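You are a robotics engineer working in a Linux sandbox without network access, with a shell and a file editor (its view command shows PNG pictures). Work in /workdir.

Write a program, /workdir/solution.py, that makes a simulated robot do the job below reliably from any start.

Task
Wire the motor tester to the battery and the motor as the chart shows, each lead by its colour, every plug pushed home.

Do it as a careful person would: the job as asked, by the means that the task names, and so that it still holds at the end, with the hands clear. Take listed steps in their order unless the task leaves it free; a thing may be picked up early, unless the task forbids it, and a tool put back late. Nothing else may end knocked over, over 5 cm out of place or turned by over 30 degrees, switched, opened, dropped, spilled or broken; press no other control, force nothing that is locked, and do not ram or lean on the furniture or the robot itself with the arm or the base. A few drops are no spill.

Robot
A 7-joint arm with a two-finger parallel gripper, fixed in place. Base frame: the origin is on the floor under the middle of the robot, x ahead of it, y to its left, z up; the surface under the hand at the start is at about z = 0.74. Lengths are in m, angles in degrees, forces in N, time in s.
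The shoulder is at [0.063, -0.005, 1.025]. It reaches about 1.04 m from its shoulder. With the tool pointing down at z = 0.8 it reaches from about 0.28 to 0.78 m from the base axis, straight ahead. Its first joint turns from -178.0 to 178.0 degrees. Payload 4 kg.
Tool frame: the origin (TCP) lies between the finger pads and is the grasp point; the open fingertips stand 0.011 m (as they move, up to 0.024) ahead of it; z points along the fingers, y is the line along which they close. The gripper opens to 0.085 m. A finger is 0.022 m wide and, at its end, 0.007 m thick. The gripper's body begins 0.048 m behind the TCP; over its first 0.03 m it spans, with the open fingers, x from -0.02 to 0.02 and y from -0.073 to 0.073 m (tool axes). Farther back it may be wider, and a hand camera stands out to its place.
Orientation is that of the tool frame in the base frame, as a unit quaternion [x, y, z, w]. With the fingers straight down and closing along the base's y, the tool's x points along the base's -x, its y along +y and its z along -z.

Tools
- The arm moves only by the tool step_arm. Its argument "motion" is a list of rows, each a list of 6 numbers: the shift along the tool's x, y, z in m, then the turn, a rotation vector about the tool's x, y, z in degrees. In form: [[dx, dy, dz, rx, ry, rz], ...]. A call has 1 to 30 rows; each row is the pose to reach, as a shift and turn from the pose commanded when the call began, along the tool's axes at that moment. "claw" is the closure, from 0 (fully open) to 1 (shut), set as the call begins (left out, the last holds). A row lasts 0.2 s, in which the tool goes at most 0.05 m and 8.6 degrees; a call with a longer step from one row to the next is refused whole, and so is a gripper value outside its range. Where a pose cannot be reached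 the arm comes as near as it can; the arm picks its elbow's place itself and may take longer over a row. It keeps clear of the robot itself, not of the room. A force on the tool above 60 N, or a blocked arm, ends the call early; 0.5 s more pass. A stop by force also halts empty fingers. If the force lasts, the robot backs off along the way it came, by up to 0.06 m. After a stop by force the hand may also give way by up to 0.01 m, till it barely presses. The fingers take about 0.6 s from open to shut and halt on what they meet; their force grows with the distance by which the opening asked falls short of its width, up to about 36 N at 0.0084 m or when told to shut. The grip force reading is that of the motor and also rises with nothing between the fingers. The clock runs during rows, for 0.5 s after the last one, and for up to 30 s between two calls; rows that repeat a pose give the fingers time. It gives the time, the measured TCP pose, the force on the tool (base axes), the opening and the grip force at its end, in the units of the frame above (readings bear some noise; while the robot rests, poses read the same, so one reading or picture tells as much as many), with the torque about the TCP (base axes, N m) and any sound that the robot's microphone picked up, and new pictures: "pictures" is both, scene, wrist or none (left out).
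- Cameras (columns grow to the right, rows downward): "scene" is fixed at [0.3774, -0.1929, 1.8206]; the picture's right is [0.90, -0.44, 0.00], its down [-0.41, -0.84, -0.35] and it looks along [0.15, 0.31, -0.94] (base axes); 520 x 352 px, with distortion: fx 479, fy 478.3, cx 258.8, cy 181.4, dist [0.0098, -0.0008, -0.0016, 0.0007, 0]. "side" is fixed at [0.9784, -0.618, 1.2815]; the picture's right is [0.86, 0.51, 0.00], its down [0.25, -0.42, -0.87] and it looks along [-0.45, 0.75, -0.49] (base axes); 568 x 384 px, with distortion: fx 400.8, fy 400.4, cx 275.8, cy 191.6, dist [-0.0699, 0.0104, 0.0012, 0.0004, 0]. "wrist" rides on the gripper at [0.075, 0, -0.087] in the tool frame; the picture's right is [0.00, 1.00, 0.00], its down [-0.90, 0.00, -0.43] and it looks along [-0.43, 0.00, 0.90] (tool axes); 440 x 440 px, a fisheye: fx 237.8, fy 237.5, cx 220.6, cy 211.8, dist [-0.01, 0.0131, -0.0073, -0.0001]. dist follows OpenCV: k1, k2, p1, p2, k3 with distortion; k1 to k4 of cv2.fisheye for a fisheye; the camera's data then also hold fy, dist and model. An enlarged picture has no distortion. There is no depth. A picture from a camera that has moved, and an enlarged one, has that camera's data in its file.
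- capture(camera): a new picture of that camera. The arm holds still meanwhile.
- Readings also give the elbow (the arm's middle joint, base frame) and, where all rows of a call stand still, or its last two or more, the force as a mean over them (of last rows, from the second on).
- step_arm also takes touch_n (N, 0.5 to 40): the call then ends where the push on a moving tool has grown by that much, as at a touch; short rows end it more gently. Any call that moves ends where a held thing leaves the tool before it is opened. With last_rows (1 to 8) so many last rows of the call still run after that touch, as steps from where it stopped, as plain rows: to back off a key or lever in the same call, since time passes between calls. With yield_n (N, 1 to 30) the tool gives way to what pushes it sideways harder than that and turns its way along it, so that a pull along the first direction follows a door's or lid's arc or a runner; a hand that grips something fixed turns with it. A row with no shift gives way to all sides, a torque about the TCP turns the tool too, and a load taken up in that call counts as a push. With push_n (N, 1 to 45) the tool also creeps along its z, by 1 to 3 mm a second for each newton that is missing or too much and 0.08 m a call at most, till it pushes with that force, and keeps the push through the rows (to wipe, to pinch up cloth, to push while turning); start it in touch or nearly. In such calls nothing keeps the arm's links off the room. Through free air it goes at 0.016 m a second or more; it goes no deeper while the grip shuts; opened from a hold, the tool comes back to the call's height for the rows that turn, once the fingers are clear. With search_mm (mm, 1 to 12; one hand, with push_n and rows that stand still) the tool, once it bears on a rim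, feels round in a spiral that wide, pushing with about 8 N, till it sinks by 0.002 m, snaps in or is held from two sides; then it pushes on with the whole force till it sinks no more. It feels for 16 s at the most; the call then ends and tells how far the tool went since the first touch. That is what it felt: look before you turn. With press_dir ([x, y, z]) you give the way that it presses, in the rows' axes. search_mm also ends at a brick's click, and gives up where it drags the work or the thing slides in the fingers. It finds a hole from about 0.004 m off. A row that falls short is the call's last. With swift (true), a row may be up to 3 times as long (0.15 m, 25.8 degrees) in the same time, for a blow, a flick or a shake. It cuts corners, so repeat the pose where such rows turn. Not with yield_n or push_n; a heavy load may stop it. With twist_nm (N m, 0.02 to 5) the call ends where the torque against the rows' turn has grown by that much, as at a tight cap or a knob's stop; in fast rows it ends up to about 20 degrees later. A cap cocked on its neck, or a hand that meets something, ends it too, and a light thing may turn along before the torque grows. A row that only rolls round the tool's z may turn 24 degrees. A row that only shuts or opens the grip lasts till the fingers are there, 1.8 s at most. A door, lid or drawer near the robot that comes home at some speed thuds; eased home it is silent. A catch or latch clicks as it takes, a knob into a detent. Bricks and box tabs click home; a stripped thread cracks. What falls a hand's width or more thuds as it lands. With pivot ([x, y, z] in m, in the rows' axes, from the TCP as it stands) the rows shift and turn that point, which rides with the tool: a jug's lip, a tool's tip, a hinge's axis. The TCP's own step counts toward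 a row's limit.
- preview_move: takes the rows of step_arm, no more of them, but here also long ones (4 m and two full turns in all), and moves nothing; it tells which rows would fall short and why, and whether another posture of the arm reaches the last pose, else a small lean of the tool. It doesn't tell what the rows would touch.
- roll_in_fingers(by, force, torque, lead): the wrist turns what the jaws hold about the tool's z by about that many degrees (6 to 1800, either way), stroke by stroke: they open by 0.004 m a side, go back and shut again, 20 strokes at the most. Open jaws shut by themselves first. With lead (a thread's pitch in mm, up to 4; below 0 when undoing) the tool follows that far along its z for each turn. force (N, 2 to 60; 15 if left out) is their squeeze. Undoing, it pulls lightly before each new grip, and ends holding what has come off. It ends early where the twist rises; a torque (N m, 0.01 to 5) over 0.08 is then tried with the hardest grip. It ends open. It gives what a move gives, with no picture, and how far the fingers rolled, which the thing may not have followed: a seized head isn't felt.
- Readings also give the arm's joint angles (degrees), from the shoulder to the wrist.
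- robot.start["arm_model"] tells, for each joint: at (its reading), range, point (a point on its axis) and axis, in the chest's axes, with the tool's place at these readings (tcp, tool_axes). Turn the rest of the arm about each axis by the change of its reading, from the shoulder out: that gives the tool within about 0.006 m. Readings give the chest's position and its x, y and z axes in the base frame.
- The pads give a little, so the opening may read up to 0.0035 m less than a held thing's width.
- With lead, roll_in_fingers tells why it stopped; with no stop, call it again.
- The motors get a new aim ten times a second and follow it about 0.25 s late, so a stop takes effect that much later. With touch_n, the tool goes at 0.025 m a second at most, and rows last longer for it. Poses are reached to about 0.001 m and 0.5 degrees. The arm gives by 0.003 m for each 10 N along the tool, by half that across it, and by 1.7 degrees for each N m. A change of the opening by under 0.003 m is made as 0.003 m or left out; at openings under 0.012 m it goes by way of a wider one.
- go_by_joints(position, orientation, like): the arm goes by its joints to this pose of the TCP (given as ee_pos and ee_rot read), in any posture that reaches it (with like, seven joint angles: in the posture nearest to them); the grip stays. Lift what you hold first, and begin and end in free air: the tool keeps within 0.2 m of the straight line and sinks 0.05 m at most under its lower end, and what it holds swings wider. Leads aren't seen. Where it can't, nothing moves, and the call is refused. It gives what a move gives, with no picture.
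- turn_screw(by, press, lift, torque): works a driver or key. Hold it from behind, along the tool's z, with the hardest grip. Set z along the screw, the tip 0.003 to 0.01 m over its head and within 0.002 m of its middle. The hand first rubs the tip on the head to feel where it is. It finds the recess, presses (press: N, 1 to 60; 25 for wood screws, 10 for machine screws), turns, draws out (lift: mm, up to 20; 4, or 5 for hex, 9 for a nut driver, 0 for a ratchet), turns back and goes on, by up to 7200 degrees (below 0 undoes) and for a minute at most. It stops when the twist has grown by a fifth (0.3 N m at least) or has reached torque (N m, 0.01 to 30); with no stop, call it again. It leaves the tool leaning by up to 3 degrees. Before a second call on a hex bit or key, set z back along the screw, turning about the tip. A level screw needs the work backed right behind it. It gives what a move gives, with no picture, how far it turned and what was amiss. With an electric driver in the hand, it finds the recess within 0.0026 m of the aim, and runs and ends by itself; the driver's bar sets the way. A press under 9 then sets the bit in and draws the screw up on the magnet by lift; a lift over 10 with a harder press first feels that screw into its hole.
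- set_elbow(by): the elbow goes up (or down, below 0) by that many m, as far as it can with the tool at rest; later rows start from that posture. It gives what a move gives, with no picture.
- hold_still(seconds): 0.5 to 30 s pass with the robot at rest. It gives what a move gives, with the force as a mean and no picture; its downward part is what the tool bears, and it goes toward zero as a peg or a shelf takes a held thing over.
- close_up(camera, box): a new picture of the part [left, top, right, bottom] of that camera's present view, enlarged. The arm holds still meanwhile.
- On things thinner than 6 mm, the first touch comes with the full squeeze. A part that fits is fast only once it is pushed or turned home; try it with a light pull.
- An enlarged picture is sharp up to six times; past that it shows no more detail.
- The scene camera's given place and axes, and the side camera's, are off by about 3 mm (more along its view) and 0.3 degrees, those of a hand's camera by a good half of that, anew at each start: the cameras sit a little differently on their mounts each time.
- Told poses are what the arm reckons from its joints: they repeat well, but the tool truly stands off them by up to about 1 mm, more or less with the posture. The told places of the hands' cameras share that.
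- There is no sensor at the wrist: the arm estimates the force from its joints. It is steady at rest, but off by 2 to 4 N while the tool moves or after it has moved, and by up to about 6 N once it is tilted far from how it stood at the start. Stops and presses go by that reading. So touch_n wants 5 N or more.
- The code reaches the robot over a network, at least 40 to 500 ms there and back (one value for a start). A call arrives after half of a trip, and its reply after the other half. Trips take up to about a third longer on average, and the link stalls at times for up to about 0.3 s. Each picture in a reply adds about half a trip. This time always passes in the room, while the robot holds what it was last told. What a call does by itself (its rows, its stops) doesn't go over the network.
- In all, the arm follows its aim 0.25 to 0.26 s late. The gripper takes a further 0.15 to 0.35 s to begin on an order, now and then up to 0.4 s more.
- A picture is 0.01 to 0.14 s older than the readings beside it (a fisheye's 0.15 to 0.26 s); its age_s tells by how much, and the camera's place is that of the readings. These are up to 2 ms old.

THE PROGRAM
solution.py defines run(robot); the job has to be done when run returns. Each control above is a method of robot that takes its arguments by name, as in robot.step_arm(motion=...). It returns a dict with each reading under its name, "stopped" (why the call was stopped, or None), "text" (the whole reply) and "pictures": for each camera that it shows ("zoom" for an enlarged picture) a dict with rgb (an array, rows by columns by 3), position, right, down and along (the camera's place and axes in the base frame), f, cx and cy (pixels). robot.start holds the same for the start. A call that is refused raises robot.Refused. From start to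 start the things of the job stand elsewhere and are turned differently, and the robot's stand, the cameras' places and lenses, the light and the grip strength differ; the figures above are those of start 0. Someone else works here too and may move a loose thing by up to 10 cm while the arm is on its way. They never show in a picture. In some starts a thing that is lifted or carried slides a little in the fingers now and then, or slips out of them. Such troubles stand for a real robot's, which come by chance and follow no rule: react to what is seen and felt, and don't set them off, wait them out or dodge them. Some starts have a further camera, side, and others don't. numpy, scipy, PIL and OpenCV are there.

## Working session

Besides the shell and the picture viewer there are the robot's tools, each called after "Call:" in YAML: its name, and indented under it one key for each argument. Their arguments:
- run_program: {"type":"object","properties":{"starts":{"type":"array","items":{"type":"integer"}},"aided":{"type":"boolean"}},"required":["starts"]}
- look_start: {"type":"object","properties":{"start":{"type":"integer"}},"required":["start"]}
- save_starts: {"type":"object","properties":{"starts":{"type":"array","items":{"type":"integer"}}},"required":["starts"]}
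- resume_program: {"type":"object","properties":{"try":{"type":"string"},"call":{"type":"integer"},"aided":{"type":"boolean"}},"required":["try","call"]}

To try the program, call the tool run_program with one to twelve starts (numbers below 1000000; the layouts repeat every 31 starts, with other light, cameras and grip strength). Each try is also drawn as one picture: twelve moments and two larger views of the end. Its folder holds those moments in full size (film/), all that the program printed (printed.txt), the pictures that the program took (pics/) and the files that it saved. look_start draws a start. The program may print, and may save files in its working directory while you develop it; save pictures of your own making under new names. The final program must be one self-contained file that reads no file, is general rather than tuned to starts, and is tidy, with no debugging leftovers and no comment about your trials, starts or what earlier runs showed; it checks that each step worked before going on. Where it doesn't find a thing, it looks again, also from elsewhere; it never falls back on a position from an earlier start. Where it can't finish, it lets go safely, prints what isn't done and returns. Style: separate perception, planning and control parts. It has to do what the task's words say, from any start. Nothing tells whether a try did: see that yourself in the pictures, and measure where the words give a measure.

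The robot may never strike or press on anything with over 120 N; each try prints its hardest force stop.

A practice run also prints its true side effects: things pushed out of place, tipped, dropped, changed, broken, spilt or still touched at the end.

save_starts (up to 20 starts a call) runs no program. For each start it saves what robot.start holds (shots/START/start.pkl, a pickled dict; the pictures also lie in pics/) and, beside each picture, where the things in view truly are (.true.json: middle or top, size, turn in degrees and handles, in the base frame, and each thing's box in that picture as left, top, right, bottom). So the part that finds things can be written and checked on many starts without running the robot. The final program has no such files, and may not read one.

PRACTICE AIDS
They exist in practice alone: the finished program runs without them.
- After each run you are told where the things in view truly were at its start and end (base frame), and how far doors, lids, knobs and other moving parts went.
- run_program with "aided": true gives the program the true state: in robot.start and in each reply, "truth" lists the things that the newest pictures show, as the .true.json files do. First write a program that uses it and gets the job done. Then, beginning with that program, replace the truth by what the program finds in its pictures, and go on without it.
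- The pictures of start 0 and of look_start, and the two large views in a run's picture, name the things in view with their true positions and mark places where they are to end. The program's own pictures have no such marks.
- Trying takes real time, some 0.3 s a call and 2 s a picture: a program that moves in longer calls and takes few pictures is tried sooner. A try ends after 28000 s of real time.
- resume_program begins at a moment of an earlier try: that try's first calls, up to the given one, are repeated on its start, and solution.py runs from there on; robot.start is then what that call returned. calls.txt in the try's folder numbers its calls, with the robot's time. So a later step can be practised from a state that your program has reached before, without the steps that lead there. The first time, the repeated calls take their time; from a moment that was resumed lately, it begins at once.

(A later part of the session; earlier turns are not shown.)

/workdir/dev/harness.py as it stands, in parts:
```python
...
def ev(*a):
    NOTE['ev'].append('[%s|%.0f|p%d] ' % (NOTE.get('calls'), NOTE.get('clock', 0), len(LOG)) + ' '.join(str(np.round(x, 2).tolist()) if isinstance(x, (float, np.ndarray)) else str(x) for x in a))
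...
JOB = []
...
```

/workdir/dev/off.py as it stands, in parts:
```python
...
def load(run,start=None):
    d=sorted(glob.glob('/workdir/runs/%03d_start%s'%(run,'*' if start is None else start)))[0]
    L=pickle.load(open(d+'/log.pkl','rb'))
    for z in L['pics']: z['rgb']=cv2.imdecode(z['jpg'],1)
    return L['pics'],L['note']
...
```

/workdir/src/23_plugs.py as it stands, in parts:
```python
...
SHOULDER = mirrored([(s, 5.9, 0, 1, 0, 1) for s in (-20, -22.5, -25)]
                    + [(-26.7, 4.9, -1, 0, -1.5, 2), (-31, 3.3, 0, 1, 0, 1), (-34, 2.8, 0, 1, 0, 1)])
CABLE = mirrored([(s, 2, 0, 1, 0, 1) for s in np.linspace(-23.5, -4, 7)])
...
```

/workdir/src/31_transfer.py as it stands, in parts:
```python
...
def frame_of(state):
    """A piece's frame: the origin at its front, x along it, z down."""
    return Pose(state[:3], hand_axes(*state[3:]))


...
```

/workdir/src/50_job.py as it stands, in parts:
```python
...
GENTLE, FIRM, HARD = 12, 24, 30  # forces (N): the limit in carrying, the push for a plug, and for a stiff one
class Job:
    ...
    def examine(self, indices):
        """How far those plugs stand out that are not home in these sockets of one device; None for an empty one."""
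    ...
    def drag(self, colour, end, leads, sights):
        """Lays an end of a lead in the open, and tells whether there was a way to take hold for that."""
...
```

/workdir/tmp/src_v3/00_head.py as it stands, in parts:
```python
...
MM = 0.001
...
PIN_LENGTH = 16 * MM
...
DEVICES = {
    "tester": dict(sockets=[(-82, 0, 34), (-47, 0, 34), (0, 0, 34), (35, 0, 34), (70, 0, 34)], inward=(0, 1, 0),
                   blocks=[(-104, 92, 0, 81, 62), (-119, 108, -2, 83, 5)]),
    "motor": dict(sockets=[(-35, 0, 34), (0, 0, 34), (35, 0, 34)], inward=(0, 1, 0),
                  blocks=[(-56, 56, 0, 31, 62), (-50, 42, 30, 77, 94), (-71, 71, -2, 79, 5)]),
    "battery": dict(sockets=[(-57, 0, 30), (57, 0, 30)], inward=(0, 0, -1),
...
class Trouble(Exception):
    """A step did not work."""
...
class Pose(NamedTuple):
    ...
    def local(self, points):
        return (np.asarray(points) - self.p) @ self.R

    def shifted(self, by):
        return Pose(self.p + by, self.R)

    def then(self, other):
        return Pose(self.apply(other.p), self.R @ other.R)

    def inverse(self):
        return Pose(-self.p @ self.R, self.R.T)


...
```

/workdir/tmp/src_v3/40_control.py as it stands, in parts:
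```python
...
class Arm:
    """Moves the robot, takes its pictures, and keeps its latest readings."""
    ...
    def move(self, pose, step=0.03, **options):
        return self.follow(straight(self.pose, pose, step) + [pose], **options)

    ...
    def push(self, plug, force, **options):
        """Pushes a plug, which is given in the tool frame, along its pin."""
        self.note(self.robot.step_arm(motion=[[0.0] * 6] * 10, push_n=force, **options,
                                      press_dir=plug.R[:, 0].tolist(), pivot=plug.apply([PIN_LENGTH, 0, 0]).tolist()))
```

```bash
cd /workdir && cat src/40_control.py src/50_job.py; cat dev/harness.py dev/mk.sh dev/sum.py
```

```text
# ======================================================================================
# Control
# ======================================================================================

class Arm:
    """Moves the robot, takes its pictures, and keeps its latest readings."""

    def __init__(self, robot):
        self.robot = robot
        self.kinematics = Kinematics(robot.start)
        self.calibration = Calibration(np.zeros(7), Pose(np.zeros(3), np.eye(3)))
        self.note(robot.start)
        self.wrist = View(robot.start["pictures"]["wrist"])
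        self.mount = Pose(self.pose.local(self.wrist.pose.p), self.pose.R.T @ self.wrist.pose.R)

    def note(self, reply):
        self.joints = np.array(reply["joint angles"])
        told = Pose(np.array(reply["ee_pos"]), Rotation.from_quat(reply["ee_rot"]).as_matrix())
        self.pose = self.kinematics.drift(self.joints, self.calibration.joints).then(told)
        self.width = reply["width"]
        self.stopped = reply["stopped"]
        self.heard = " ".join(line for line in reply["text"].splitlines() if line.startswith("heard"))
        self.steady = False

    def rows(self, poses):
        return [[*self.pose.local(pose.p).tolist(), *turn_between(self.pose.R, pose.R).tolist()] for pose in poses]

    def follow(self, poses, **options):
        """Goes along the poses, and tells whether nothing stopped the arm."""
        for first in range(0, len(poses), 20):
            self.note(self.robot.step_arm(motion=self.rows(poses[first:first + 20]), **options))
            if self.stopped:
                return False
        return True

    def move(self, pose, step=0.03, **options):
        return self.follow(straight(self.pose, pose, step) + [pose], **options)

    def grip(self, opening):
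        self.note(self.robot.step_arm(motion=[[0.0] * 6], claw=1 - opening / FULL_OPENING))

    def swing(self, route):
        """Goes by the joints to the high pose of a route, and tells whether the robot found a way."""
        try:
            self.note(self.robot.go_by_joints(position=route.high.p.tolist(), like=route.posture.tolist(),
                                              orientation=Rotation.from_matrix(route.high.R).as_quat().tolist()))
        except self.robot.Refused:
            return False
        return not self.stopped

    def close_up(self, point, radius):
        """An enlarged picture from the hand's camera of what lies within the radius round a point."""
        if not self.steady:
            self.note(self.robot.hold_still(seconds=0.5))
            self.steady = True
        local = self.mount.local(self.pose.local(point))
        size = self.wrist.rgb.shape[0]
        half = round(np.clip(self.wrist.focal[0] * math.atan2(radius, np.linalg.norm(local)), size / 12, size / 2))
        u, v = np.clip(self.wrist.pixels(local).round(), half, size - half).astype(int).tolist()
        reply = self.robot.close_up(camera="wrist", box=[u - half, v - half, u + half, v + half])
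        view = View(reply["pictures"]["zoom"], self.joints)
        view.pose = self.calibration.corrected(self.kinematics, view)
        return view

    def push(self, plug, force, **options):
        """Pushes a plug, which is given in the tool frame, along its pin."""
        self.note(self.robot.step_arm(motion=[[0.0] * 6] * 10, push_n=force, **options,
                                      press_dir=plug.R[:, 0].tolist(), pivot=plug.apply([PIN_LENGTH, 0, 0]).tolist()))


# ======================================================================================
# The job
# ======================================================================================

HOME = 1.5 * MM  # the most that a plug may seem to stand out
GENTLE, FIRM, HARD = 12, 24, 30  # forces (N): the limit in carrying, the push for a plug, and for a stiff one


class Job:
    def __init__(self, robot):
        self.arm = Arm(robot)
        self.reach = Reach(self.arm.kinematics)
        self.bench = None
        self.tried = []

    # ---- Getting about -----------------------------------------------------------------

    def rise(self):
        if self.arm.pose.p[2] < TRAVEL_HEIGHT - 0.01:
            self.arm.move(self.reach.high_pose(self.arm.pose), step=0.04)

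    def travel(self, routes):
        """Takes the best of the routes for which the robot finds a way, and gives it."""
        for route in sorted(routes, key=lambda route: route.cost)[:30]:
            self.rise()
            if self.arm.swing(route):
                if np.linalg.norm(route.goal.p - route.high.p) > 2 * MM and not self.arm.move(route.goal, step=0.04):
                    raise Trouble(f"the arm was stopped: {self.arm.stopped}")
                return route
        raise Trouble("the arm finds no way there")

    def choose(self, options):
        """Takes the best of the routes that head the options, and gives the rest of its option."""
        taken = self.travel([option[0] for option in options])
        return next(option[1:] for option in options if option[0] is taken)

    def look(self, eye, target, heading=None):
        """Brings the camera to about the eye, and tells whether that worked."""
        heading = heading_of(eye - target) if heading is None else heading
        try:
            self.travel(plan_view(self.reach, self.arm.joints, self.arm.mount, eye, target, heading))
        except Trouble:
            return False
        return True

    # ---- Looking -----------------------------------------------------------------------

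    def search_devices(self):
        """Looks round until the sockets of all three devices are seen, and gives their rough poses."""
        rings, looks = [], 0
        for radius, azimuth in itertools.product((0.37, 0.45, 0.3), (25, -10, 60, -45, 95)):
            row = level(azimuth) * (radius + 0.25) + (TABLE + 0.03) * UP
            if self.look(level(azimuth) * radius + (TABLE + 0.35) * UP, row):
                for side in (-0.24, -0.08, 0.08, 0.24):
                    rings += find_rings(self.arm.close_up(row + side * level(azimuth + 90), 0.13))
                looks += 1
                poses = match_devices(rings, lenient=looks > 2)
                if poses:
                    return poses
        raise Trouble("the tester, the battery and the motor are not all to be found")

    def measure_bench(self):
        """Looks at each device from several sides, which also calibrates the camera and the joints."""
        rough, rings = self.search_devices(), []
        centres = {name: pose.apply(socket_places(name).mean(axis=0)) for name, pose in rough.items()}
        names = ("motor", "tester", "battery")
        for side, ahead, height in ((0.07, 0.17, 0.25), (0.02, 0.16, 0.19), (0.12, 0.2, 0.22)):
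            for name, sign in itertools.product(names, (1, -1)):
                if self.look(rough[name].apply([sign * side, -ahead, height]), centres[name]):
                    rings += find_rings(self.arm.close_up(centres[name], 0.105))
            for heading in heading_of(rough["battery"].R[:, 1]) + np.array([60, -60]):
                if self.look(centres["battery"] + side * level(heading) + 0.2 * UP, centres["battery"], heading):
                    rings += find_rings(self.arm.close_up(centres["battery"], 0.08))
            poses, calibration, sure = refine_devices(rough, rings, self.arm.kinematics)
            names = [name for name in rough if sure[name] < 2]
            if not names:
                break
        for name in names:
            if name != "battery" or not sure[name]:
                raise Trouble(f"the sockets of the {name} can't be made out")
        self.arm.calibration, self.bench = calibration, Bench(poses)

    def read_wiring(self):
        bench = self.bench
        for eye in ((-0.05, -0.15, 0.34), (0.1, -0.05, 0.36), (-0.1, -0.18, 0.34), (-0.1, 0, 0.32), (0.05, 0, 0.32)):
            if self.look(bench.frame.apply(eye), bench.chart.apply([0, 0, 0.17])):
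                tiles = [self.arm.close_up(bench.chart.apply([x, 0, 0.17]), 0.13) for x in (-0.19, 0, 0.19)]
                reading = read_chart(tiles, bench.chart)
                if reading:
                    bench.wiring, middle = reading
                    bench.chart = bench.chart.shifted(middle * bench.chart.R[:, 0])
                    return
        raise Trouble("the chart can't be read")

    def overlook(self, x):
        """A sight from above on the table before the devices, round x along their row, or None."""
        area = self.bench.frame.shifted(self.bench.frame.R @ [x, -0.11, 0])
        if not self.look(area.apply([0, -0.01, 0.4]), area.apply([0, -0.01, 0]), self.bench.facing):
            return None
        tiles = [self.arm.close_up(area.apply(corner), 0.14) for corner in grid((-0.125, 0.125), (0.08, -0.1), (0,))]
        return from_above(tiles, area, (0.32, 0.22))

    def survey(self, needed):
        """The leads that are not done, and the sights that were taken until the loose plugs of those needed showed."""
        bench, leads, sights = self.bench, {}, []
        plugs, cable = ({colour: [] for colour in bench.open_colours()} for _ in range(2))
        side = 1 if any(socket.device == "motor" for socket in bench.sockets_of(needed[0])) else -1
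        for x in np.array([0.19, -0.19, 0.37, 0]) * side - 0.02:
            sight = self.overlook(x)
            if sight is None:
                continue
            sights.append(sight)
            for colour in plugs:
                plugs[colour] += find_plugs(sight, colour, bench.fixtures())
                cable[colour] += find_cable(sight, colour, bench.fixtures())
                if plugs[colour] or cable[colour]:
                    leads[colour] = trace_lead(plugs[colour], cable[colour], bench.root(colour))
            if all(colour in leads and all(map(leads[colour].shows, leads[colour].loose)) for colour in needed):
                break
        return leads, sights

    def inspect(self, colour, piece, transfer):
        """The piece as it lies now, from two close views, and those sights."""
        sights = []
        for pose in transfer.lookouts():
            if sights and not self.arm.move(pose):
                raise Trouble(f"the arm was stopped: {self.arm.stopped}")
            sights.append(Sight(self.arm.close_up(piece.middle, 0.055)))
        seen = find_plugs(sights[0], colour, self.bench.devices)[:1] if piece.is_plug else []
        piece = max((fit_piece(sights, colour, guess) for guess in [piece, *seen]), key=lambda fit: fit.match)
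        if piece.match < 0.45:
            raise Trouble("the lead is not where it seemed to be")
        return piece, sights

    def examine(self, indices):
        """How far those plugs stand out that are not home in these sockets of one device; None for an empty one."""
        bench = self.bench
        target = np.mean([bench.sockets[k].seat.at(-0.025) for k in indices], axis=0)
        upright = bench.sockets[indices[0]].upright
        back, height, heading = (0.2, 0.17, None) if upright else (0.04, 0.21, bench.facing)
        readings = {k: [] for k in indices}
        for aside in (0, 0.06, -0.06):
            if readings and self.look(target + bench.frame.R @ [aside, -back, height], target, heading):
                sight = Sight(self.arm.close_up(target, 0.1))
                for k in readings:
                    readings[k].append(stand_out(sight, bench.wiring[k], bench.sockets[k].seat))
                readings = {k: outs for k, outs in readings.items() if outs[-1] is None or outs[-1] > HOME}
        return {k: min((out for out in outs if out is not None), default=None) for k, outs in readings.items() if outs}

    # ---- Handling ----------------------------------------------------------------------

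    def grasp(self, pose, opening, radius):
        """Sets the open fingers down from above, feeling for the last stretch, and shuts them on a piece."""
        self.arm.follow(straight(self.arm.pose, pose.shifted(HOVER * UP)), claw=1 - opening / FULL_OPENING)
        if not self.arm.stopped and self.arm.move(pose.shifted(0.02 * UP), step=0.02):
            self.arm.move(pose, step=0.004, touch_n=GENTLE)
        if np.linalg.norm(self.arm.pose.p - pose.p) > 2.5 * MM:
            raise Trouble("something is in the fingers' way")
        self.arm.grip(0)
        if not -3 * MM < self.arm.width - 2 * radius < 1.8 * MM:
            raise Trouble(f"the fingers shut to {self.arm.width / MM:.1f} mm instead of {2 * radius / MM:.1f} mm")

    def let_go(self):
        """Opens the fingers a little and draws them back."""
        self.arm.grip(20 * MM)
        self.arm.move(self.arm.pose.shifted(-0.04 * self.arm.pose.R[:, 2]), step=0.015)

    def take(self, colour, errands, sights):
        """Takes hold for the best of the errands and gives its transfer, or gives None if there is no way to."""
        options = plan_takes(self.reach, self.arm.joints, errands, sights)
        if not options:
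            return None
        errand, transfer = self.choose(options)
        self.tried.append(errand.piece.middle)
        piece, sights = self.inspect(colour, errand.piece, transfer)
        transfer = best_transfer(self.reach, self.arm.joints, self.arm.pose, errand.plan(piece, sights))
        if transfer is not None:
            self.grasp(transfer.tool(transfer.lying), transfer.grip.opening, piece.radius)
        return transfer

    def put_back(self, transfer):
        """Takes what the fingers still hold back along its way, down to the table."""
        if self.arm.width > 1 * MM:
            way = transfer.way_back()
            nearest = np.argmin([np.linalg.norm(pose.p - self.arm.pose.p) for pose in way])
            if self.arm.move(way[nearest], step=0.008):
                self.arm.follow(way[nearest:], touch_n=GENTLE)

    def insert(self, transfer):
        """Carries the plug that was just taken to its socket and pushes it home."""
        held = self.arm.pose.inverse().then(frame_of(transfer.lying))
        held = Pose(held.p * [1, 0, 1], transfer.grip.tool().R.T)
        if not self.arm.follow([frame_of(state).then(held.inverse()) for state in transfer.carry], touch_n=GENTLE):
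            raise Trouble(f"the carry was cut short: {self.arm.stopped}")
        seat = frame_of(transfer.goal)
        for search in (4, 7):
            before = seat.shifted(-(PIN_LENGTH + 3 * MM) * seat.R[:, 0]).then(held.inverse())
            for _ in range(2):
                self.arm.move(before, step=0.005)
            for force, feel in ((FIRM, dict(search_mm=search)), (HARD, {})):
                self.arm.push(held, force, **feel)
                short = -seat.local(self.arm.pose.then(held).p)[0]
                if "snap" in self.arm.heard and short < 8 * MM:
                    return
                if not 1 * MM < short < 12 * MM:
                    break
            if short < 1 * MM:
                break
        raise Trouble("the plug does not go in")

    def drag(self, colour, end, leads, sights):
< truncated lines 282-290 >
..., anew):
        """Takes a plug that stands out of its socket, and pushes it home or, to do it anew, lays it on the table."""
        self.bench.seated.discard(index)
        try:
            pose, transfer = self.choose(plan_regrips(self.reach, self.arm.joints, self.bench, index, out))
        finally:
            self.bench.seated.add(index)
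        self.grasp(pose, transfer.grip.opening, PLUG_RADIUS)
        if anew:
            self.bench.seated.discard(index)
            self.put_back(transfer)
        else:
            self.arm.push(transfer.grip.tool().inverse(), HARD)
        self.let_go()

    # ---- Wiring ------------------------------------------------------------------------

    def attempt(self, index, tidy):
        """Seats a plug in a socket, or else clears the way for that; if tidy, also for the plugs after it."""
        bench, colour = self.bench, self.bench.wiring[index]
        others = bench.open_colours() if tidy and bench.root(colour) is None else []
        leads, sights = self.survey([colour, *others])
        if colour not in leads:
            raise Trouble("the lead is not to be found")
        if tidy and any(self.drag(*end, leads, sights) for end in ends_to_clear(bench, index, leads)):
            return
        lead, transfer = leads[colour], None
        end = end_for(bench, index, lead)
        if lead.shows(end) and tries_at(self.tried, lead.ends[end]) < 2:
            plan = functools.partial(plan_plugging, bench, colour, bench.sockets[index], lead.ends[1 - end])
            transfer = self.take(colour, [Errand(lead.plugs[end], plan)], sights)
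        if transfer is None:
            if not self.drag(colour, end, leads, sights):
                raise Trouble("there is no way to take hold of the lead")
            return
        try:
            self.insert(transfer)
        except Trouble:
            self.put_back(transfer)
            raise
        bench.seated.add(index)
        self.tried.clear()
        self.let_go()

    def guarded(self, step, index, *arguments):
        """Makes a step for a socket; if that fails, says so and lets go."""
        try:
            step(index, *arguments)
        except Trouble as trouble:
            print(f"The {self.bench.wiring[index]} lead to the {self.bench.sockets[index].device}: {trouble}.")
            self.let_go()

    def wire(self):
        """Seats all the plugs and checks them, and gives the sockets that are not done."""
        bench, faults, mended = self.bench, {}, set()
        order = plan_order(bench, self.survey(bench.open_colours())[0])
        for _ in range(4):
            for index, out in faults.items():
                if out is None:
                    bench.seated.discard(index)
                else:
                    bench.seated.add(index)
                    self.guarded(self.mend, index, out, index in mended)
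                    mended ^= {index}
            for index, attempt in itertools.product(order, range(12)):
                if index not in bench.seated:
                    self.guarded(self.attempt, index, attempt < 8)
            faults = {}
            for name in DEVICES:
                faults |= self.examine([k for k, socket in enumerate(bench.sockets) if socket.device == name])
            if not faults:
                break
        return faults

    def run(self):
        try:
            self.measure_bench()
            self.read_wiring()
            self.arm.grip(20 * MM)
            for index in self.wire():
                print(f"Not done: the {self.bench.wiring[index]} lead is not home in the {self.bench.sockets[index].device}.")
        except (Trouble, self.arm.robot.Refused) as trouble:
            print(f"Not done: the wiring, as {trouble}.")
            self.let_go()
        self.rise()


def run(robot):
    Job(robot).run()

# ---------------- dev harness (never part of the final file) ----------------
import pickle, inspect, time as _time, traceback
LOG = []
NOTE = {'ev': []}
def ev(*a):
    NOTE['ev'].append('[%s|%.0f|p%d] ' % (NOTE.get('calls'), NOTE.get('clock', 0), len(LOG)) + ' '.join(str(np.round(x, 2).tolist()) if isinstance(x, (float, np.ndarray)) else str(x) for x in a))
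_close_up = Arm.close_up
def _logged_close_up(self, point, radius):
    view = _close_up(self, point, radius)
    stack = [f.function for f in inspect.stack(0)[1:6] if not f.function.startswith(('<', '_'))]
    LOG.append(dict(jpg=cv2.imencode('.png', view.rgb)[1], position=view.pose.p, right=view.pose.R[:, 0], down=view.pose.R[:, 1], along=view.pose.R[:, 2],
                    f=view.focal[0], cx=view.centre[0], cy=view.centre[1], tag=stack[0], stack=stack, tp=self.pose.p, tR=self.pose.R, q=self.joints,
                    width=self.width, call=NOTE.get('calls', 0), point=np.array(point), what=NOTE.get('what'), held=NOTE.get('held')))
    return view
Arm.close_up = _logged_close_up
def _wrap(owner, name, after, before=None):
    f = owner[name] if isinstance(owner, dict) else getattr(owner, name)
    def _g(*a, **k):
        if before: before(*a, **k)
        try: out = f(*a, **k)
        except Trouble as t:
            if name in ('attempt', 'mend', 'measure_bench', 'read_wiring'): ev('TROUBLE', t)
            raise
        if after: after(out, *a, **k)
        return out
    if isinstance(owner, dict): owner[name] = _g
    else: setattr(owner, name, _g)
def _loc(p): return (NOTE['frame'].local(p) * 1e3).round().astype(int).tolist()
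def _pl(p): return '(%s h%.0f p%.0f m%.2f)' % (_loc(p.middle), wrap(heading_of(p.axis) - heading_of(NOTE['frame'].R[:, 0])), p.pitch, p.match)
def _bench(out, job):
    NOTE['frame'] = job.bench.frame
    ev('calib', job.arm.calibration.joints, job.arm.calibration.camera.p * 1e3)
def _refined(out, *a):
    NOTE['poses'] = {k: tuple(v) for k, v in out[0].items()}; NOTE['calib'] = (out[1].joints, tuple(out[1].camera)); ev('views', dict(out[2]))
def _attempt(job, index, tidy):
    NOTE['what'] = (job.bench.wiring[index], index, set(job.bench.seated)); ev('== attempt', job.bench.wiring[index], index)
def _pushed(out, arm, plug, force, search_mm=0):
    seat = JOB[0].bench.sockets[NOTE['what'][1]].seat; at = arm.pose.then(plug); tip = at.apply([PIN_LENGTH, 0, 0])
    fr = Pose(seat.at(PIN_LENGTH), at.R)
    ev('push', search_mm, 'tip', fr.local(tip) * 1e3, 'ang %.1f' % math.degrees(math.acos(min(1, at.R[:, 0] @ seat.axis))), arm.heard, '|', '' if 'it sank' in (arm.stopped or '') else arm.stopped, 'w %.1f' % (arm.width * 1e3), NOTE['q'])
def _leads(out, job, needed):
    NOTE.setdefault('surveys', []).append((len(LOG), len(out[1])))
    ev('survey', len(out[1]), *['%s:%s' % (c[:3], ','.join('%s%s' % (_loc(l.ends[k])[:2], '' if l.shows(k) else '?') for k in l.loose).replace(' ', '')) for c, l in out[0].items() if c in needed])
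def _took(t, job, *a):
    if t is None: return ev('take', None)
    ev('take tilt %d open %.0f sink %.1f cost %.0f turn %.0f end %.0f roll %.0f w %.1f' % (t.grip.tilt, t.grip.opening * 1e3, t.grip.sink * 1e3, t.cost, t.goal[3] - t.lying[3], wrap(t.goal[3] - job.bench.facing), t.goal[5], job.arm.width * 1e3), 'to', _loc(t.goal[:3]), NOTE['q'])
def _mend(job, index, out, anew):
    NOTE['what'] = (job.bench.wiring[index], index, set(job.bench.seated)); ev('ODD mend', index, out * 1e3, anew)
JOB = []
_wrap(Job, '__init__', lambda out, job, r: JOB.append(job))
_wrap(Job, 'measure_bench', _bench)
_wrap(globals(), 'refine_devices', _refined)
def _out(out, s, c, seat):
    m = outline_match(s, [(c, SHOULDER)], (seat.front - (out or 0) * seat.axis)[None], seat.axis[None], (0.6, 1.2, 2))[0]
    ev('out', c, _loc(seat.front)[0], 'm', float(m), None if out is None else out * 1e3)
_wrap(globals(), 'stand_out', _out)
_wrap(Job, 'read_wiring', lambda out, job: ev('wiring', ''.join(c[0] if c != 'black' else 'k' for c in job.bench.wiring), _loc(job.bench.chart.p)))
_wrap(Job, 'attempt', None, _attempt)
_wrap(Job, 'mend', None, _mend)
_wrap(Job, 'survey', _leads)
_wrap(Job, 'inspect', lambda out, job, c, p, t: ev('inspect', 'plug' if p.is_plug else 'cable', _pl(out[0]), 'was', _loc(p.middle)))
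_wrap(Job, 'take', _took)
_wrap(Job, 'put_back', None, lambda job, t: ev('ODD put back', job.arm.width * 1e3))
_wrap(Job, 'drag', None, lambda job, c, e, leads, s: ev('drag', c, _loc(leads[c].ends[e])))
_wrap(Job, 'grasp', lambda out, job, g, o, r: ev('down err', g.local(job.arm.pose.p) * 1e3))
_wrap(Arm, 'push', _pushed)
class _Robot:
    def __init__(s, r): s.r = r; s.start = r.start; s.Refused = r.Refused
    def __getattr__(s, name):
        f = getattr(s.r, name)
        def call(**kw):
            try: out = f(**kw)
            except s.r.Refused as e:
                ev('REFUSED', name, str(e)[:60], NOTE.get('q'), np.round(kw.get('like', 0)).astype(int).tolist()); raise
            NOTE['calls'] = NOTE.get('calls', 0) + 1
            if name != 'close_up': NOTE.setdefault('log', []).append((NOTE['calls'], name, {k: (v if k != 'motion' else len(v)) for k, v in kw.items()}, out['text']))
            if 'clock' in out: NOTE['clock'] = out['clock']
            if 'joint angles' in out: NOTE['q'] = [round(a) for a in out['joint angles']]
            if 'push_n' not in kw:
                if out.get('stopped'): ev('STOP', name, out['stopped'][:120], out.get('contact_force'))
                for l in out['text'].splitlines():
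                    if l.startswith('heard'): ev('HEARD', name, l)
            return out
        return call
_run = run
def run(robot):
    t = _time.process_time()
    try: _run(_Robot(robot))
    except Exception: ev(traceback.format_exc()[-1200:]); print(traceback.format_exc()[-300:])
    finally:
        if 'frame' in NOTE: NOTE['frame'] = tuple(NOTE['frame'])
        pickle.dump(dict(pics=LOG, note=NOTE), open('log.pkl', 'wb'))
        open('ev.txt', 'w').write('\n'.join(NOTE['ev']) + '\n')
        print('seated', len(JOB[0].bench.seated) if JOB and JOB[0].bench else None, 'cpu %.0f' % (_time.process_time() - t))
#!/bin/bash
# mk.sh [extra files]: sources + extra + harness -> solution.py
cd /workdir; cat src/*.py "$@" dev/harness.py > solution.py; python -c "import ast;ast.parse(open('solution.py').read())"
"""python -m dev.sum RUN [start]: unusual events"""
import sys,glob,re
for d in sorted(glob.glob('/workdir/runs/%03d_start%s'%(int(sys.argv[1]),sys.argv[2] if len(sys.argv)>2 else '*')),key=lambda d:int(d.split('start')[-1])):
    L=open(d+'/ev.txt').read().splitlines();what='';out=[];nones=0
    for l in L:
        if '== attempt' in l: what=l.split('attempt')[1];continue
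        odd=any(k in l for k in ('TROUBLE','STOP','HEARD','REFUSED','Error','File','ODD')) or ('push' in l and 'snap' not in l)
        if 'push' in l and 'tip' in l:
            t=eval(re.search(r'tip (\[.*?\])',l).group(1));odd|=max(map(abs,t))>2.2
        if 'inspect' in l and float(re.search(r' m(-?[0-9.]+)\)',l).group(1))<0.65: odd=True
        if '] out ' in l and ('None' in l or float(l.split()[-1])>1 or float(l.split()[-2])<0.45): odd=True
        if '] take None' in l: nones+=1
        if odd: out.append('   %s %s'%(what,l[:170]))
    print(d.split('/')[-1],'attempts',sum('== attempt' in l for l in L),'drags',sum('] drag ' in l for l in L),'none',nones,'snaps',sum('snap' in l for l in L));print('\n'.join(out[:int(sys.argv[3]) if len(sys.argv)>3 else 8])) if out else 0
```

```bash
cd /workdir && sed -n 200,235p src/50_job.py; cat dev/t_out.py; python - <<'E'
import pickle,glob,collections,re
c=collections.Counter()
for d in glob.glob('runs/027*'):
    n=pickle.load(open(d+'/log.pkl','rb'))['note']
    for call,name,kw,text in n.get('log',[]):
        if 'push_n' in kw:
            st=[l for l in text.splitlines() if l.startswith('stopped') or l.startswith('heard')]
            c[(kw['push_n'],kw.get('search_mm'),re.sub(r'[0-9.]+','#',' | '.join(st)))]+=1
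for k,v in c.items(): print(v,k)
E
```

```text
            for force, feel in ((FIRM, dict(search_mm=search)), (HARD, {})):
                self.arm.push(held, force, **feel)
                short = -seat.local(self.arm.pose.then(held).p)[0]
                if "snap" in self.arm.heard and short < 8 * MM:
                    return
                if not 1 * MM < short < 12 * MM:
                    break
            if short < 1 * MM:
                break
        raise Trouble("the plug does not go in")

    def drag(self, colour, end, leads, sights):
        """Lays an end of a lead in the open, and tells whether there was a way to take hold for that."""
        transfer = self.take(colour, plan_drags(self.bench, leads, colour, end, sights, self.tried), sights)
        if transfer is not None:
            if not self.arm.follow([transfer.tool(state) for state in transfer.carry], touch_n=GENTLE):
                self.put_back(transfer)
            self.let_go()
        return transfer is not None

    def mend(self, index, out, anew):
        """Takes a plug that stands out of its socket, and pushes it home or, to do it anew, lays it on the table."""
        self.bench.seated.discard(index)
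        try:
            pose, transfer = self.choose(plan_regrips(self.reach, self.arm.joints, self.bench, index, out))
        finally:
            self.bench.seated.add(index)
        self.grasp(pose, transfer.grip.opening, PLUG_RADIUS)
        if anew:
            self.bench.seated.discard(index)
            self.put_back(transfer)
        else:
            self.arm.push(transfer.grip.tool().inverse(), HARD)
        self.let_go()

    # ---- Wiring ------------------------------------------------------------------------
from dev.off import *
from dev.t_plan import WIRING
R={k:[] for k in range(10)};R2={k:[] for k in range(10)};M={k:[] for k in range(10)};E=[]
for run in map(int,sys.argv[1:]):
  for s in starts(run):
    pics,note=load(run,s);bench=Bench({k:Pose(*v) for k,v in note['poses'].items()})
    for z in pics:
        if 'examine' in z['stack']:
            si=Sight(view(z))
            for k,so in enumerate(bench.sockets):
                if np.linalg.norm(so.seat.front-z['point'])<.095:
                    o=stand_out(si,WIRING[k],so.seat);R[k].append(np.nan if o is None else o*1e3)
                    M[k].append(outline_match(si,[(WIRING[k],SHOULDER)],(so.seat.front-(o or 0)*so.seat.axis)[None],so.seat.axis[None],(.6,1.2,2))[0])
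                    o=stand_out(si,WIRING[k],so.seat._replace(front=so.seat.at(.006)));R2[k].append(np.nan if o is None else o*1e3)
for k in R: print(k,WIRING[k],len(R[k]),np.percentile(R[k],[0,10,50,90,100]).round(2),'if 6 out',np.percentile(R2[k],[0,50,100]).round(2),'match',np.percentile(M[k],[0,50]).round(2))
105 (24, 4, 'heard: snap | stopped in row #: it sank and bears again, or is held from two sides; the commanded pose is now the measured one')
5 (24, 4, 'stopped in row #: it sank and bears again, or is held from two sides; the commanded pose is now the measured one')
5 (30, None, 'heard: snap')
2 (24, 4, '')
2 (30, None, '')
```

```bash
cd /workdir && python - <<'E'
import re
p='src/23_plugs.py';s=open(p).read()
s=s.replace("(-26.7, 4.9, -1, 0, -1.5, 2)","(-27.2, 4.9, -1, 0, -1.5, 2)")
open(p,'w').write(s)
p='src/50_job.py';s=open(p).read()
old=s[s.index("        seat = frame_of(transfer.goal)\n        for search"):s.index("    def drag(self")]
new='''        seat = frame_of(transfer.goal)
        before = seat.shifted(-(PIN_LENGTH + 3 * MM) * seat.R[:, 0]).then(held.inverse())

        def short():
            return -seat.local(self.arm.pose.then(held).p)[0]

        for search in (4, 7):
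            for _ in range(2):
                self.arm.move(before, step=0.005)
            self.arm.push(held, FIRM, search_mm=search)
            sank = "sank" in (self.arm.stopped or "")
            if sank and "snap" not in self.arm.heard and 1 * MM < short() < 12 * MM:
                self.arm.push(held, HARD)
            if "snap" in self.arm.heard and short() < 8 * MM:
                return
            if short() < (1 * MM if sank else 13 * MM):
                break
        raise Trouble("the plug does not go in")

'''
s=s.replace(old,new)
open(p,'w').write(s)
E
python -m dev.t_out 26 27; grep -h -B3 -A6 "push 4.*| None" runs/027_start6[36]/ev.txt | cut -c1-220
```

```text
0 red 20 [-0.25  0.25  0.5   0.75  1.  ] if 6 out [5.75 6.5  7.  ] match [0.81 0.96]
1 black 20 [-0.75 -0.27  0.    0.5   0.5 ] if 6 out [5.25 6.   6.5 ] match [0.71 0.92]
2 red 19 [-0.5 -0.3  0.   0.3  0.5] if 6 out [5.5 6.  6.5] match [0.84 0.89]
3 black 19 [-1.25 -1.   -0.5   0.    0.  ] if 6 out [4.75 5.5  6.  ] match [0.34 0.63]
4 blue 19 [-0.5  -0.5  -0.25  0.3   1.  ] if 6 out [5.5  5.75 7.  ] match [0.73 0.89]
5 yellow 19 [-0.75 -0.25  0.5   0.75  1.  ] if 6 out [5.25 6.5  7.  ] match [0.7  0.85]
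6 orange 19 [-1.   -0.3  -0.25  0.05  0.25] if 6 out [5.   5.75 6.25] match [0.75 0.9 ]
7 blue 19 [-0.5  -0.5   0.    0.25  0.25] if 6 out [5.5  6.   6.25] match [0.85 0.92]
8 yellow 19 [0.   0.25 0.5  0.8  1.  ] if 6 out [6.  6.5 7. ] match [0.74 0.84]
9 orange 19 [-0.5  -0.25  0.    0.3   0.5 ] if 6 out [5.5 6.  6.5] match [0.84 0.91]
[383|671|p123] inspect plug ([-293, -99, 6] h166 p0 m0.80) was [-294, -99, 6]
[387|679|p123] down err [0.16, 0.25, 0.27]
[387|679|p123] take tilt 45 open 20 sink 4.7 cost 2 turn 44 end 120 roll 0 w 11.7 to [-164, 44, 30] [15, 66, -51, 117, 32, 1, 50]
[392|711|p123] push 4 tip [-7.02, 4.37, 4.0] ang 0.7  | None w 11.7 [66, 59, -26, 83, 75, 72, 42]
[393|713|p123] push 0 tip [2.9, 3.91, 11.1] ang 1.5  | None w 11.7 [66, 61, -24, 83, 76, 73, 41]
[393|713|p123] ODD put back 11.7
[396|728|p123] STOP step_arm stopped in row 5: the force on the tool changed by as much as was asked; the commanded pose now lies on the row's line,  [-1.8, -0.1, 3.6]
[396|728|p123] TROUBLE the plug does not go in
[398|732|p123] == attempt black 1
[405|740|p127] survey 1 bla:[-296,-121]
--
[348|690|p109] inspect plug ([-305, -80, 6] h165 p0 m0.81) was [-305, -81, 6]
[352|698|p109] down err [0.47, 0.04, -0.83]
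[352|698|p109] take tilt 45 open 20 sink 4.7 cost 1 turn 45 end 120 roll 0 w 11.7 to [-164, 44, 30] [24, 59, -23, 94, -49, 35, 128]
[357|731|p109] push 4 tip [-10.24, -3.82, 1.22] ang 1.1  | None w 11.7 [81, 63, 29, 72, 28, 46, 77]
[358|734|p109] push 0 tip [3.84, -2.34, 3.58] ang 1.9  | None w 11.7 [82, 65, 30, 71, 29, 45, 75]
[358|734|p109] ODD put back 11.7
[361|748|p109] TROUBLE the plug does not go in
[363|752|p109] == attempt black 1
[370|763|p113] survey 1 bla:[-300,-85]
[377|779|p115] inspect plug ([-300, -85, 6] h-177 p0 m0.82) was [-300, -85, 6]
```

```bash
cd /workdir && cat > dev/x_mend.py <<'E'

# ---- dev: leave some plugs short of home, and report them a second time
_SHORT = {0, 1, 3, 5, 8}
_attempt0, _push0, _examine0, _wire0 = Job.attempt, Arm.push, Job.examine, Job.wire
_ST = dict(index=None, done=set(), round=0)
def _attempt1(self, index, tidy):
    _ST['index'] = index
    try: return _attempt0(self, index, tidy)
    finally: _ST['index'] = None
def _push1(self, plug, force, **o):
    if _ST['index'] in _SHORT and _ST['index'] not in _ST['done'] and o:
        _ST['done'].add(_ST['index'])
        _push0(self, plug, 9, **o)
        seat = JOB[0].bench.sockets[_ST['index']].seat
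        at = self.pose.then(plug).p
        short = (seat.front - at) @ seat.axis
        ev('ODD weak push', short * 1e3, self.heard)
        if short > 6 * MM and self.stopped:
            self.move(self.pose.shifted((short - 5 * MM) * seat.axis), step=0.002)
        elif 'snap' in self.heard:
            self.move(self.pose.shifted(-7 * MM * seat.axis), step=0.002)
        self.heard = 'snap'
        return
    _push0(self, plug, force, **o)
def _examine1(self, indices):
    out = _examine0(self, indices)
    ev('ODD examine', {k: None if v is None else round(float(v) * 1e3, 1) for k, v in out.items()})
    _ST['round'] += 1
    if 6 < _ST['round'] <= 9:
        out |= {k: 0.0 for k in indices if k in _SHORT}
    return out
def _wire1(self):
    for name in DEVICES:
        self.examine([k for k, socket in enumerate(self.bench.sockets) if socket.device == name])
    return _wire0(self)
Job.attempt, Arm.push, Job.examine, Job.wire = _attempt1, _push1, _examine1, _wire1
E
dev/mk.sh dev/x_mend.py
```

```text
(no output)
```

Call:
run_program:
  starts: [74,75]

```text
start 74: the program ran to its end; ended at 2694 s after 1719 calls; force stops 1, the hardest at 60 N; side effects: none; picture: runs/028_start74/film.png
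truly, at the start (base frame, m): black lead middle [0.348, 0.548, 0.743]; black plug middle [0.251, 0.681, 0.746], turned 43.0 degrees; black plug middle [0.434, 0.408, 0.746], turned 6.0 degrees; red lead middle [0.394, 0.476, 0.744]; red plug middle [0.245, 0.567, 0.746], turned 61.0 degrees; red plug middle [0.545, 0.387, 0.746], turned -129.0 degrees; blue lead middle [0.497, 0.18, 0.743]; blue plug middle [0.405, 0.301, 0.746], turned -130.0 degrees; blue plug middle [0.591, 0.061, 0.746], turned 64.0 degrees; yellow lead middle [0.747, 0.196, 0.743]; yellow plug middle [0.624, 0.286, 0.746], turned -127.0 degrees; yellow plug middle [0.871, 0.106, 0.746], turned -126.0 degrees; orange lead middle [0.563, 0.148, 0.745]; orange plug middle [0.423, 0.199, 0.746], turned -8.0 degrees; orange plug middle [0.671, 0.047, 0.746], turned 52.0 degrees
truly, at the end (base frame, m): black lead middle [0.467, 0.46, 0.778]; black plug middle [0.492, 0.532, 0.78], turned 16.0 degrees; black plug middle [0.535, 0.409, 0.774], turned -50.0 degrees; red lead middle [0.421, 0.511, 0.78]; red plug middle [0.412, 0.612, 0.78], turned -12.0 degrees; red plug middle [0.511, 0.435, 0.774], turned 132.0 degrees; blue lead middle [0.584, 0.265, 0.766]; blue plug middle [0.57, 0.377, 0.774], turned -43.0 degrees; blue plug middle [0.7, 0.248, 0.774], turned -51.0 degrees; yellow lead middle [0.586, 0.256, 0.769]; yellow plug middle [0.595, 0.353, 0.774], turned -45.0 degrees; yellow plug middle [0.628, 0.204, 0.756], turned -59.0 degrees; orange lead middle [0.636, 0.215, 0.76]; orange plug middle [0.619, 0.328, 0.774], turned -45.0 degrees; orange plug middle [0.749, 0.198, 0.774], turned -45.0 degrees
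e.
The yellow lead to the motor: the lead is not where it seemed to be.
The yellow lead to the motor: the lead is not where it seemed to be.
The yellow lead to the motor: the lead is not where it seemed to be.
The yellow lead to the motor: the lead is not where it seemed to be.
The yellow lead to the motor: the lead is not where it seemed to be.
The yellow lead to the motor: the lead is not where it seemed to be.
The yellow lead to the motor: the lead is not where it seemed to be.
The yellow lead to the motor: the lead is not where it seemed to be.
The yellow lead to the motor: the lead is not where it seemed to be.
The yellow lead to the motor: the lead is not where it seemed to be.
The yellow lead to the motor: the lead is not where it seemed to be.
The black lead to the battery: the lead is not where it seemed to be.
The black lead to the battery: the lead is not where it seemed to be.
The black lead to the battery: the lead is not where it seemed to be.
The black lead to the battery: the lead is not where it seemed to be.
The black lead to the battery: the lead is not where it seemed to be.
The black lead to the battery: the lead is not where it seemed to be.
The black lead to the battery: the lead is not where it seemed to be.
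The black lead to the battery: the lead is not where it seemed to be.
The black lead to the battery: the lead is not where it seemed to be.
The black lead to the battery: the lead is not where it seemed to be.
The red lead to the battery: the fingers shut to 2.4 mm instead of 11.4 mm.
The yellow lead to the motor: the lead is not where it seemed to be.
The yellow lead to the motor: the lead is not where it seemed to be.
The yellow lead to the motor: the lead is not where it seemed to be.
The yellow lead to the motor: the lead is not where it seemed to be.
The yellow lead to the motor: the lead is not where it seemed to be.
The yellow lead to the motor: the lead is not where it seemed to be.
The yellow lead to the motor: the lead is not where it seemed to be.
The yellow lead to the motor: the lead is not where it seemed to be.
The yellow lead to the motor: the lead is not where it seemed to be.
The yellow lead to the motor: the lead is not where it seemed to be.
The yellow lead to the motor: the lead is not where it seemed to be.
The yellow lead to the motor: the lead is not where it seemed to be.
The black lead to the battery: something is in the fingers' way.
Not done: the yellow lead is not home in the motor.
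seated 9 cpu 142

start 75: the program ran to its end; ended at 1953 s after 962 calls; force stops 0; side effects: none; picture: runs/028_start75/film.png
truly, at the start (base frame, m): black lead middle [0.386, 0.543, 0.743]; black plug middle [0.264, 0.654, 0.746], turned 75.0 degrees; black plug middle [0.508, 0.432, 0.746], turned 151.0 degrees; red lead middle [0.289, 0.546, 0.743]; red plug middle [0.202, 0.698, 0.746], turned -153.0 degrees; red plug middle [0.38, 0.397, 0.746], turned 36.0 degrees; blue lead middle [0.658, 0.223, 0.743]; blue plug middle [0.567, 0.346, 0.746], turned -144.0 degrees; blue plug middle [0.753, 0.103, 0.746], turned 38.0 degrees; yellow lead middle [0.557, 0.243, 0.743]; yellow plug middle [0.443, 0.345, 0.746], turned -133.0 degrees; yellow plug middle [0.672, 0.142, 0.746], turned -131.0 degrees; orange lead middle [0.538, 0.146, 0.743]; orange plug middle [0.426, 0.251, 0.746], turned 46.0 degrees; orange plug middle [0.646, 0.038, 0.746], turned -138.0 degrees
truly, at the end (base frame, m): black lead middle [0.43, 0.5, 0.771]; black plug middle [0.457, 0.567, 0.78], turned -137.0 degrees; black plug middle [0.501, 0.446, 0.774], turned 135.0 degrees; red lead middle [0.399, 0.559, 0.777]; red plug middle [0.376, 0.648, 0.781], turned 76.0 degrees; red plug middle [0.476, 0.471, 0.774], turned 178.0 degrees; blue lead middle [0.551, 0.302, 0.762]; blue plug middle [0.534, 0.413, 0.774], turned -15.0 degrees; blue plug middle [0.665, 0.283, 0.774], turned -49.0 degrees; yellow lead middle [0.583, 0.275, 0.761]; yellow plug middle [0.559, 0.388, 0.774], turned -45.0 degrees; yellow plug middle [0.689, 0.258, 0.774], turned 133.0 degrees; orange lead middle [0.599, 0.249, 0.768]; orange plug middle [0.584, 0.363, 0.774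], turned 125.0 degrees; orange plug middle [0.714, 0.233, 0.774], turned -48.0 degrees; wiring chart middle [0.709, 0.525, 0.873], turned -41.0 degrees
The black lead to the tester: the plug does not go in.
The black lead to the battery: something is in the fingers' way.
The red lead to the battery: the plug does not go in.
The red lead to the battery: the plug does not go in.
seated 10 cpu 74
```

```bash
cd /workdir && python -m dev.sum 28 '*' 60 | cut -c1-200 | grep -v "] out .* None" | uniq | head -110
```

```text
028_start74 attempts 57 drags 43 none 30 snaps 15
    [66|136|p18] ODD examine {2: None, 3: None, 4: None, 5: None, 6: None}
    [81|157|p21] ODD examine {7: None, 8: None, 9: None}
    [96|182|p24] ODD examine {0: None, 1: None}
    yellow 5 [164|304|p52] ODD weak push 6.32 
    yellow 5 [165|305|p52] push 4 tip [-6.35, -0.75, 0.25] ang 0.6 snap | None w 11.6 [43, 52, 21, 77, -27, 47, 32]
    yellow 8 [190|348|p58] ODD weak push 4.92 
    yellow 8 [190|348|p58] push 4 tip [-4.92, -0.09, 0.16] ang 0.6 snap |  w 11.6 [11, 60, -11, 56, 6, 56, 26]
    black 3 [399|738|p118] ODD weak push 5.92 
    black 3 [399|738|p118] push 4 tip [-5.92, -0.26, 0.0] ang 0.6 snap |  w 11.6 [25, 54, -29, 79, 32, 46, -17]
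    black 1 [424|786|p124] ODD weak push 5.16 
    black 1 [424|786|p124] push 4 tip [-5.16, -0.45, 0.37] ang 0.3 snap |  w 11.6 [85, 66, 31, 65, 22, 52, 80]
    red 0 [491|912|p142] ODD weak push 5.02 
    red 0 [491|912|p142] push 4 tip [-5.02, 0.3, 0.38] ang 0.2 snap |  w 11.6 [88, 73, 28, 44, 20, 70, 78]
    red 0 [498|925|p143] out black -47 m 0.77 5.5
    red 0 [498|925|p143] out yellow 35 m 0.87 6.25
    red 0 [503|931|p144] out black -47 m 0.78 5.0
    red 0 [503|931|p144] out yellow 35 m 0.61 7.25
    red 0 [508|937|p145] out black -47 m 0.41 1.5
    red 0 [508|937|p145] out yellow 35 m 0.76 5.75
    red 0 [508|937|p145] ODD examine {5: 5.8}
    red 0 [513|945|p146] out yellow 219 m 0.89 5.5
    red 0 [518|952|p147] out yellow 219 m 0.74 5.75
    red 0 [523|960|p148] out yellow 219 m 0.57 4.25
    red 0 [523|960|p148] ODD examine {8: 4.2}
    red 0 [528|972|p149] out red -278 m 0.82 5.5
    red 0 [528|972|p149] out black -164 m 0.91 5.0
    red 0 [533|978|p150] out red -278 m 0.82 5.25
    red 0 [533|978|p150] out black -164 m 0.93 4.5
    red 0 [538|986|p151] out red -278 m 0.85 5.5
    red 0 [538|986|p151] out black -164 m 0.88 5.25
028_start75 attempts 24 drags 6 none 4 snaps 17
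    [66|132|p18] ODD examine {2: None, 3: None, 4: None, 5: None, 6: None}
    [81|154|p21] ODD examine {7: None, 8: None, 9: None}
    [96|182|p24] ODD examine {0: None, 1: None}
    blue 4 [203|374|p70] push 4 tip [-4.39, 0.13, 2.17] ang 1.5  |  w 11.6 [19, 49, -29, 112, -39, -21, 55]
    blue 4 [204|377|p70] push 0 tip [-1.32, 0.12, 4.97] ang 3.1  | None w 11.6 [22, 48, -26, 110, -42, -17, 56]
    blue 4 [207|385|p70] push 7 tip [3.22, 0.03, 0.68] ang 0.4 heard: snap |  w 11.6 [18, 50, -31, 112, -35, -24, 53]
    yellow 5 [263|500|p86] ODD weak push 5.89 
    yellow 5 [263|500|p86] push 4 tip [-5.91, 0.2, -1.89] ang 0.6 snap |  w 11.6 [54, 52, 31, 80, -36, 48, 33]
    yellow 8 [287|549|p92] ODD weak push 5.47 
    yellow 8 [287|549|p92] push 4 tip [-5.47, 0.5, -0.34] ang 0.7 snap |  w 11.6 [15, 57, -10, 64, 6, 52, 21]
    black 3 [416|791|p136] ODD weak push 10.65 
    black 3 [417|793|p136] push 4 tip [-10.47, 0.08, 6.66] ang 2.0 snap | None w 11.6 [32, 53, -24, 78, 28, 46, -20]
    black 3 [417|793|p136] ODD put back 11.6
    black 3 [419|806|p136] TROUBLE the plug does not go in
    black 3 [443|851|p142] push 4 tip [-9.4, 0.24, 0.01] ang 1.9  |  w 11.6 [45, 50, 0, 79, 1, 44, -1]
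    black 3 [444|854|p142] push 0 tip [2.09, -0.06, 4.29] ang 4.2 heard: snap | None w 11.6 [45, 53, 0, 72, 0, 50, -1]
    black 1 [463|886|p148] TROUBLE something is in the fingers' way
    black 1 [488|943|p154] ODD weak push 5.32 
    black 1 [488|943|p154] push 4 tip [-5.32, -0.27, -0.03] ang 0.5 snap |  w 12.5 [81, 65, 23, 56, 18, 60, 85]
    red 0 [513|996|p160] ODD weak push 5.83 
    red 0 [513|996|p160] push 4 tip [-5.83, 0.16, 0.32] ang 0.8 snap |  w 11.6 [81, 60, -1, 74, 66, 47, 66]
    red 0 [520|1010|p161] out yellow 35 m 0.72 5.75
    red 0 [525|1017|p162] out yellow 35 m 0.5 5.25
    red 0 [530|1024|p163] out yellow 35 m 0.71 5.25
    red 0 [530|1024|p163] ODD examine {5: 5.2}
    red 0 [535|1032|p164] out yellow 219 m 0.86 5.25
    red 0 [540|1039|p165] out yellow 219 m 0.7 5.5
    red 0 [545|1046|p166] out yellow 219 m 0.69 6.0
    red 0 [545|1046|p166] ODD examine {8: 5.2}
    red 0 [550|1059|p167] out red -278 m 0.99 5.25
```

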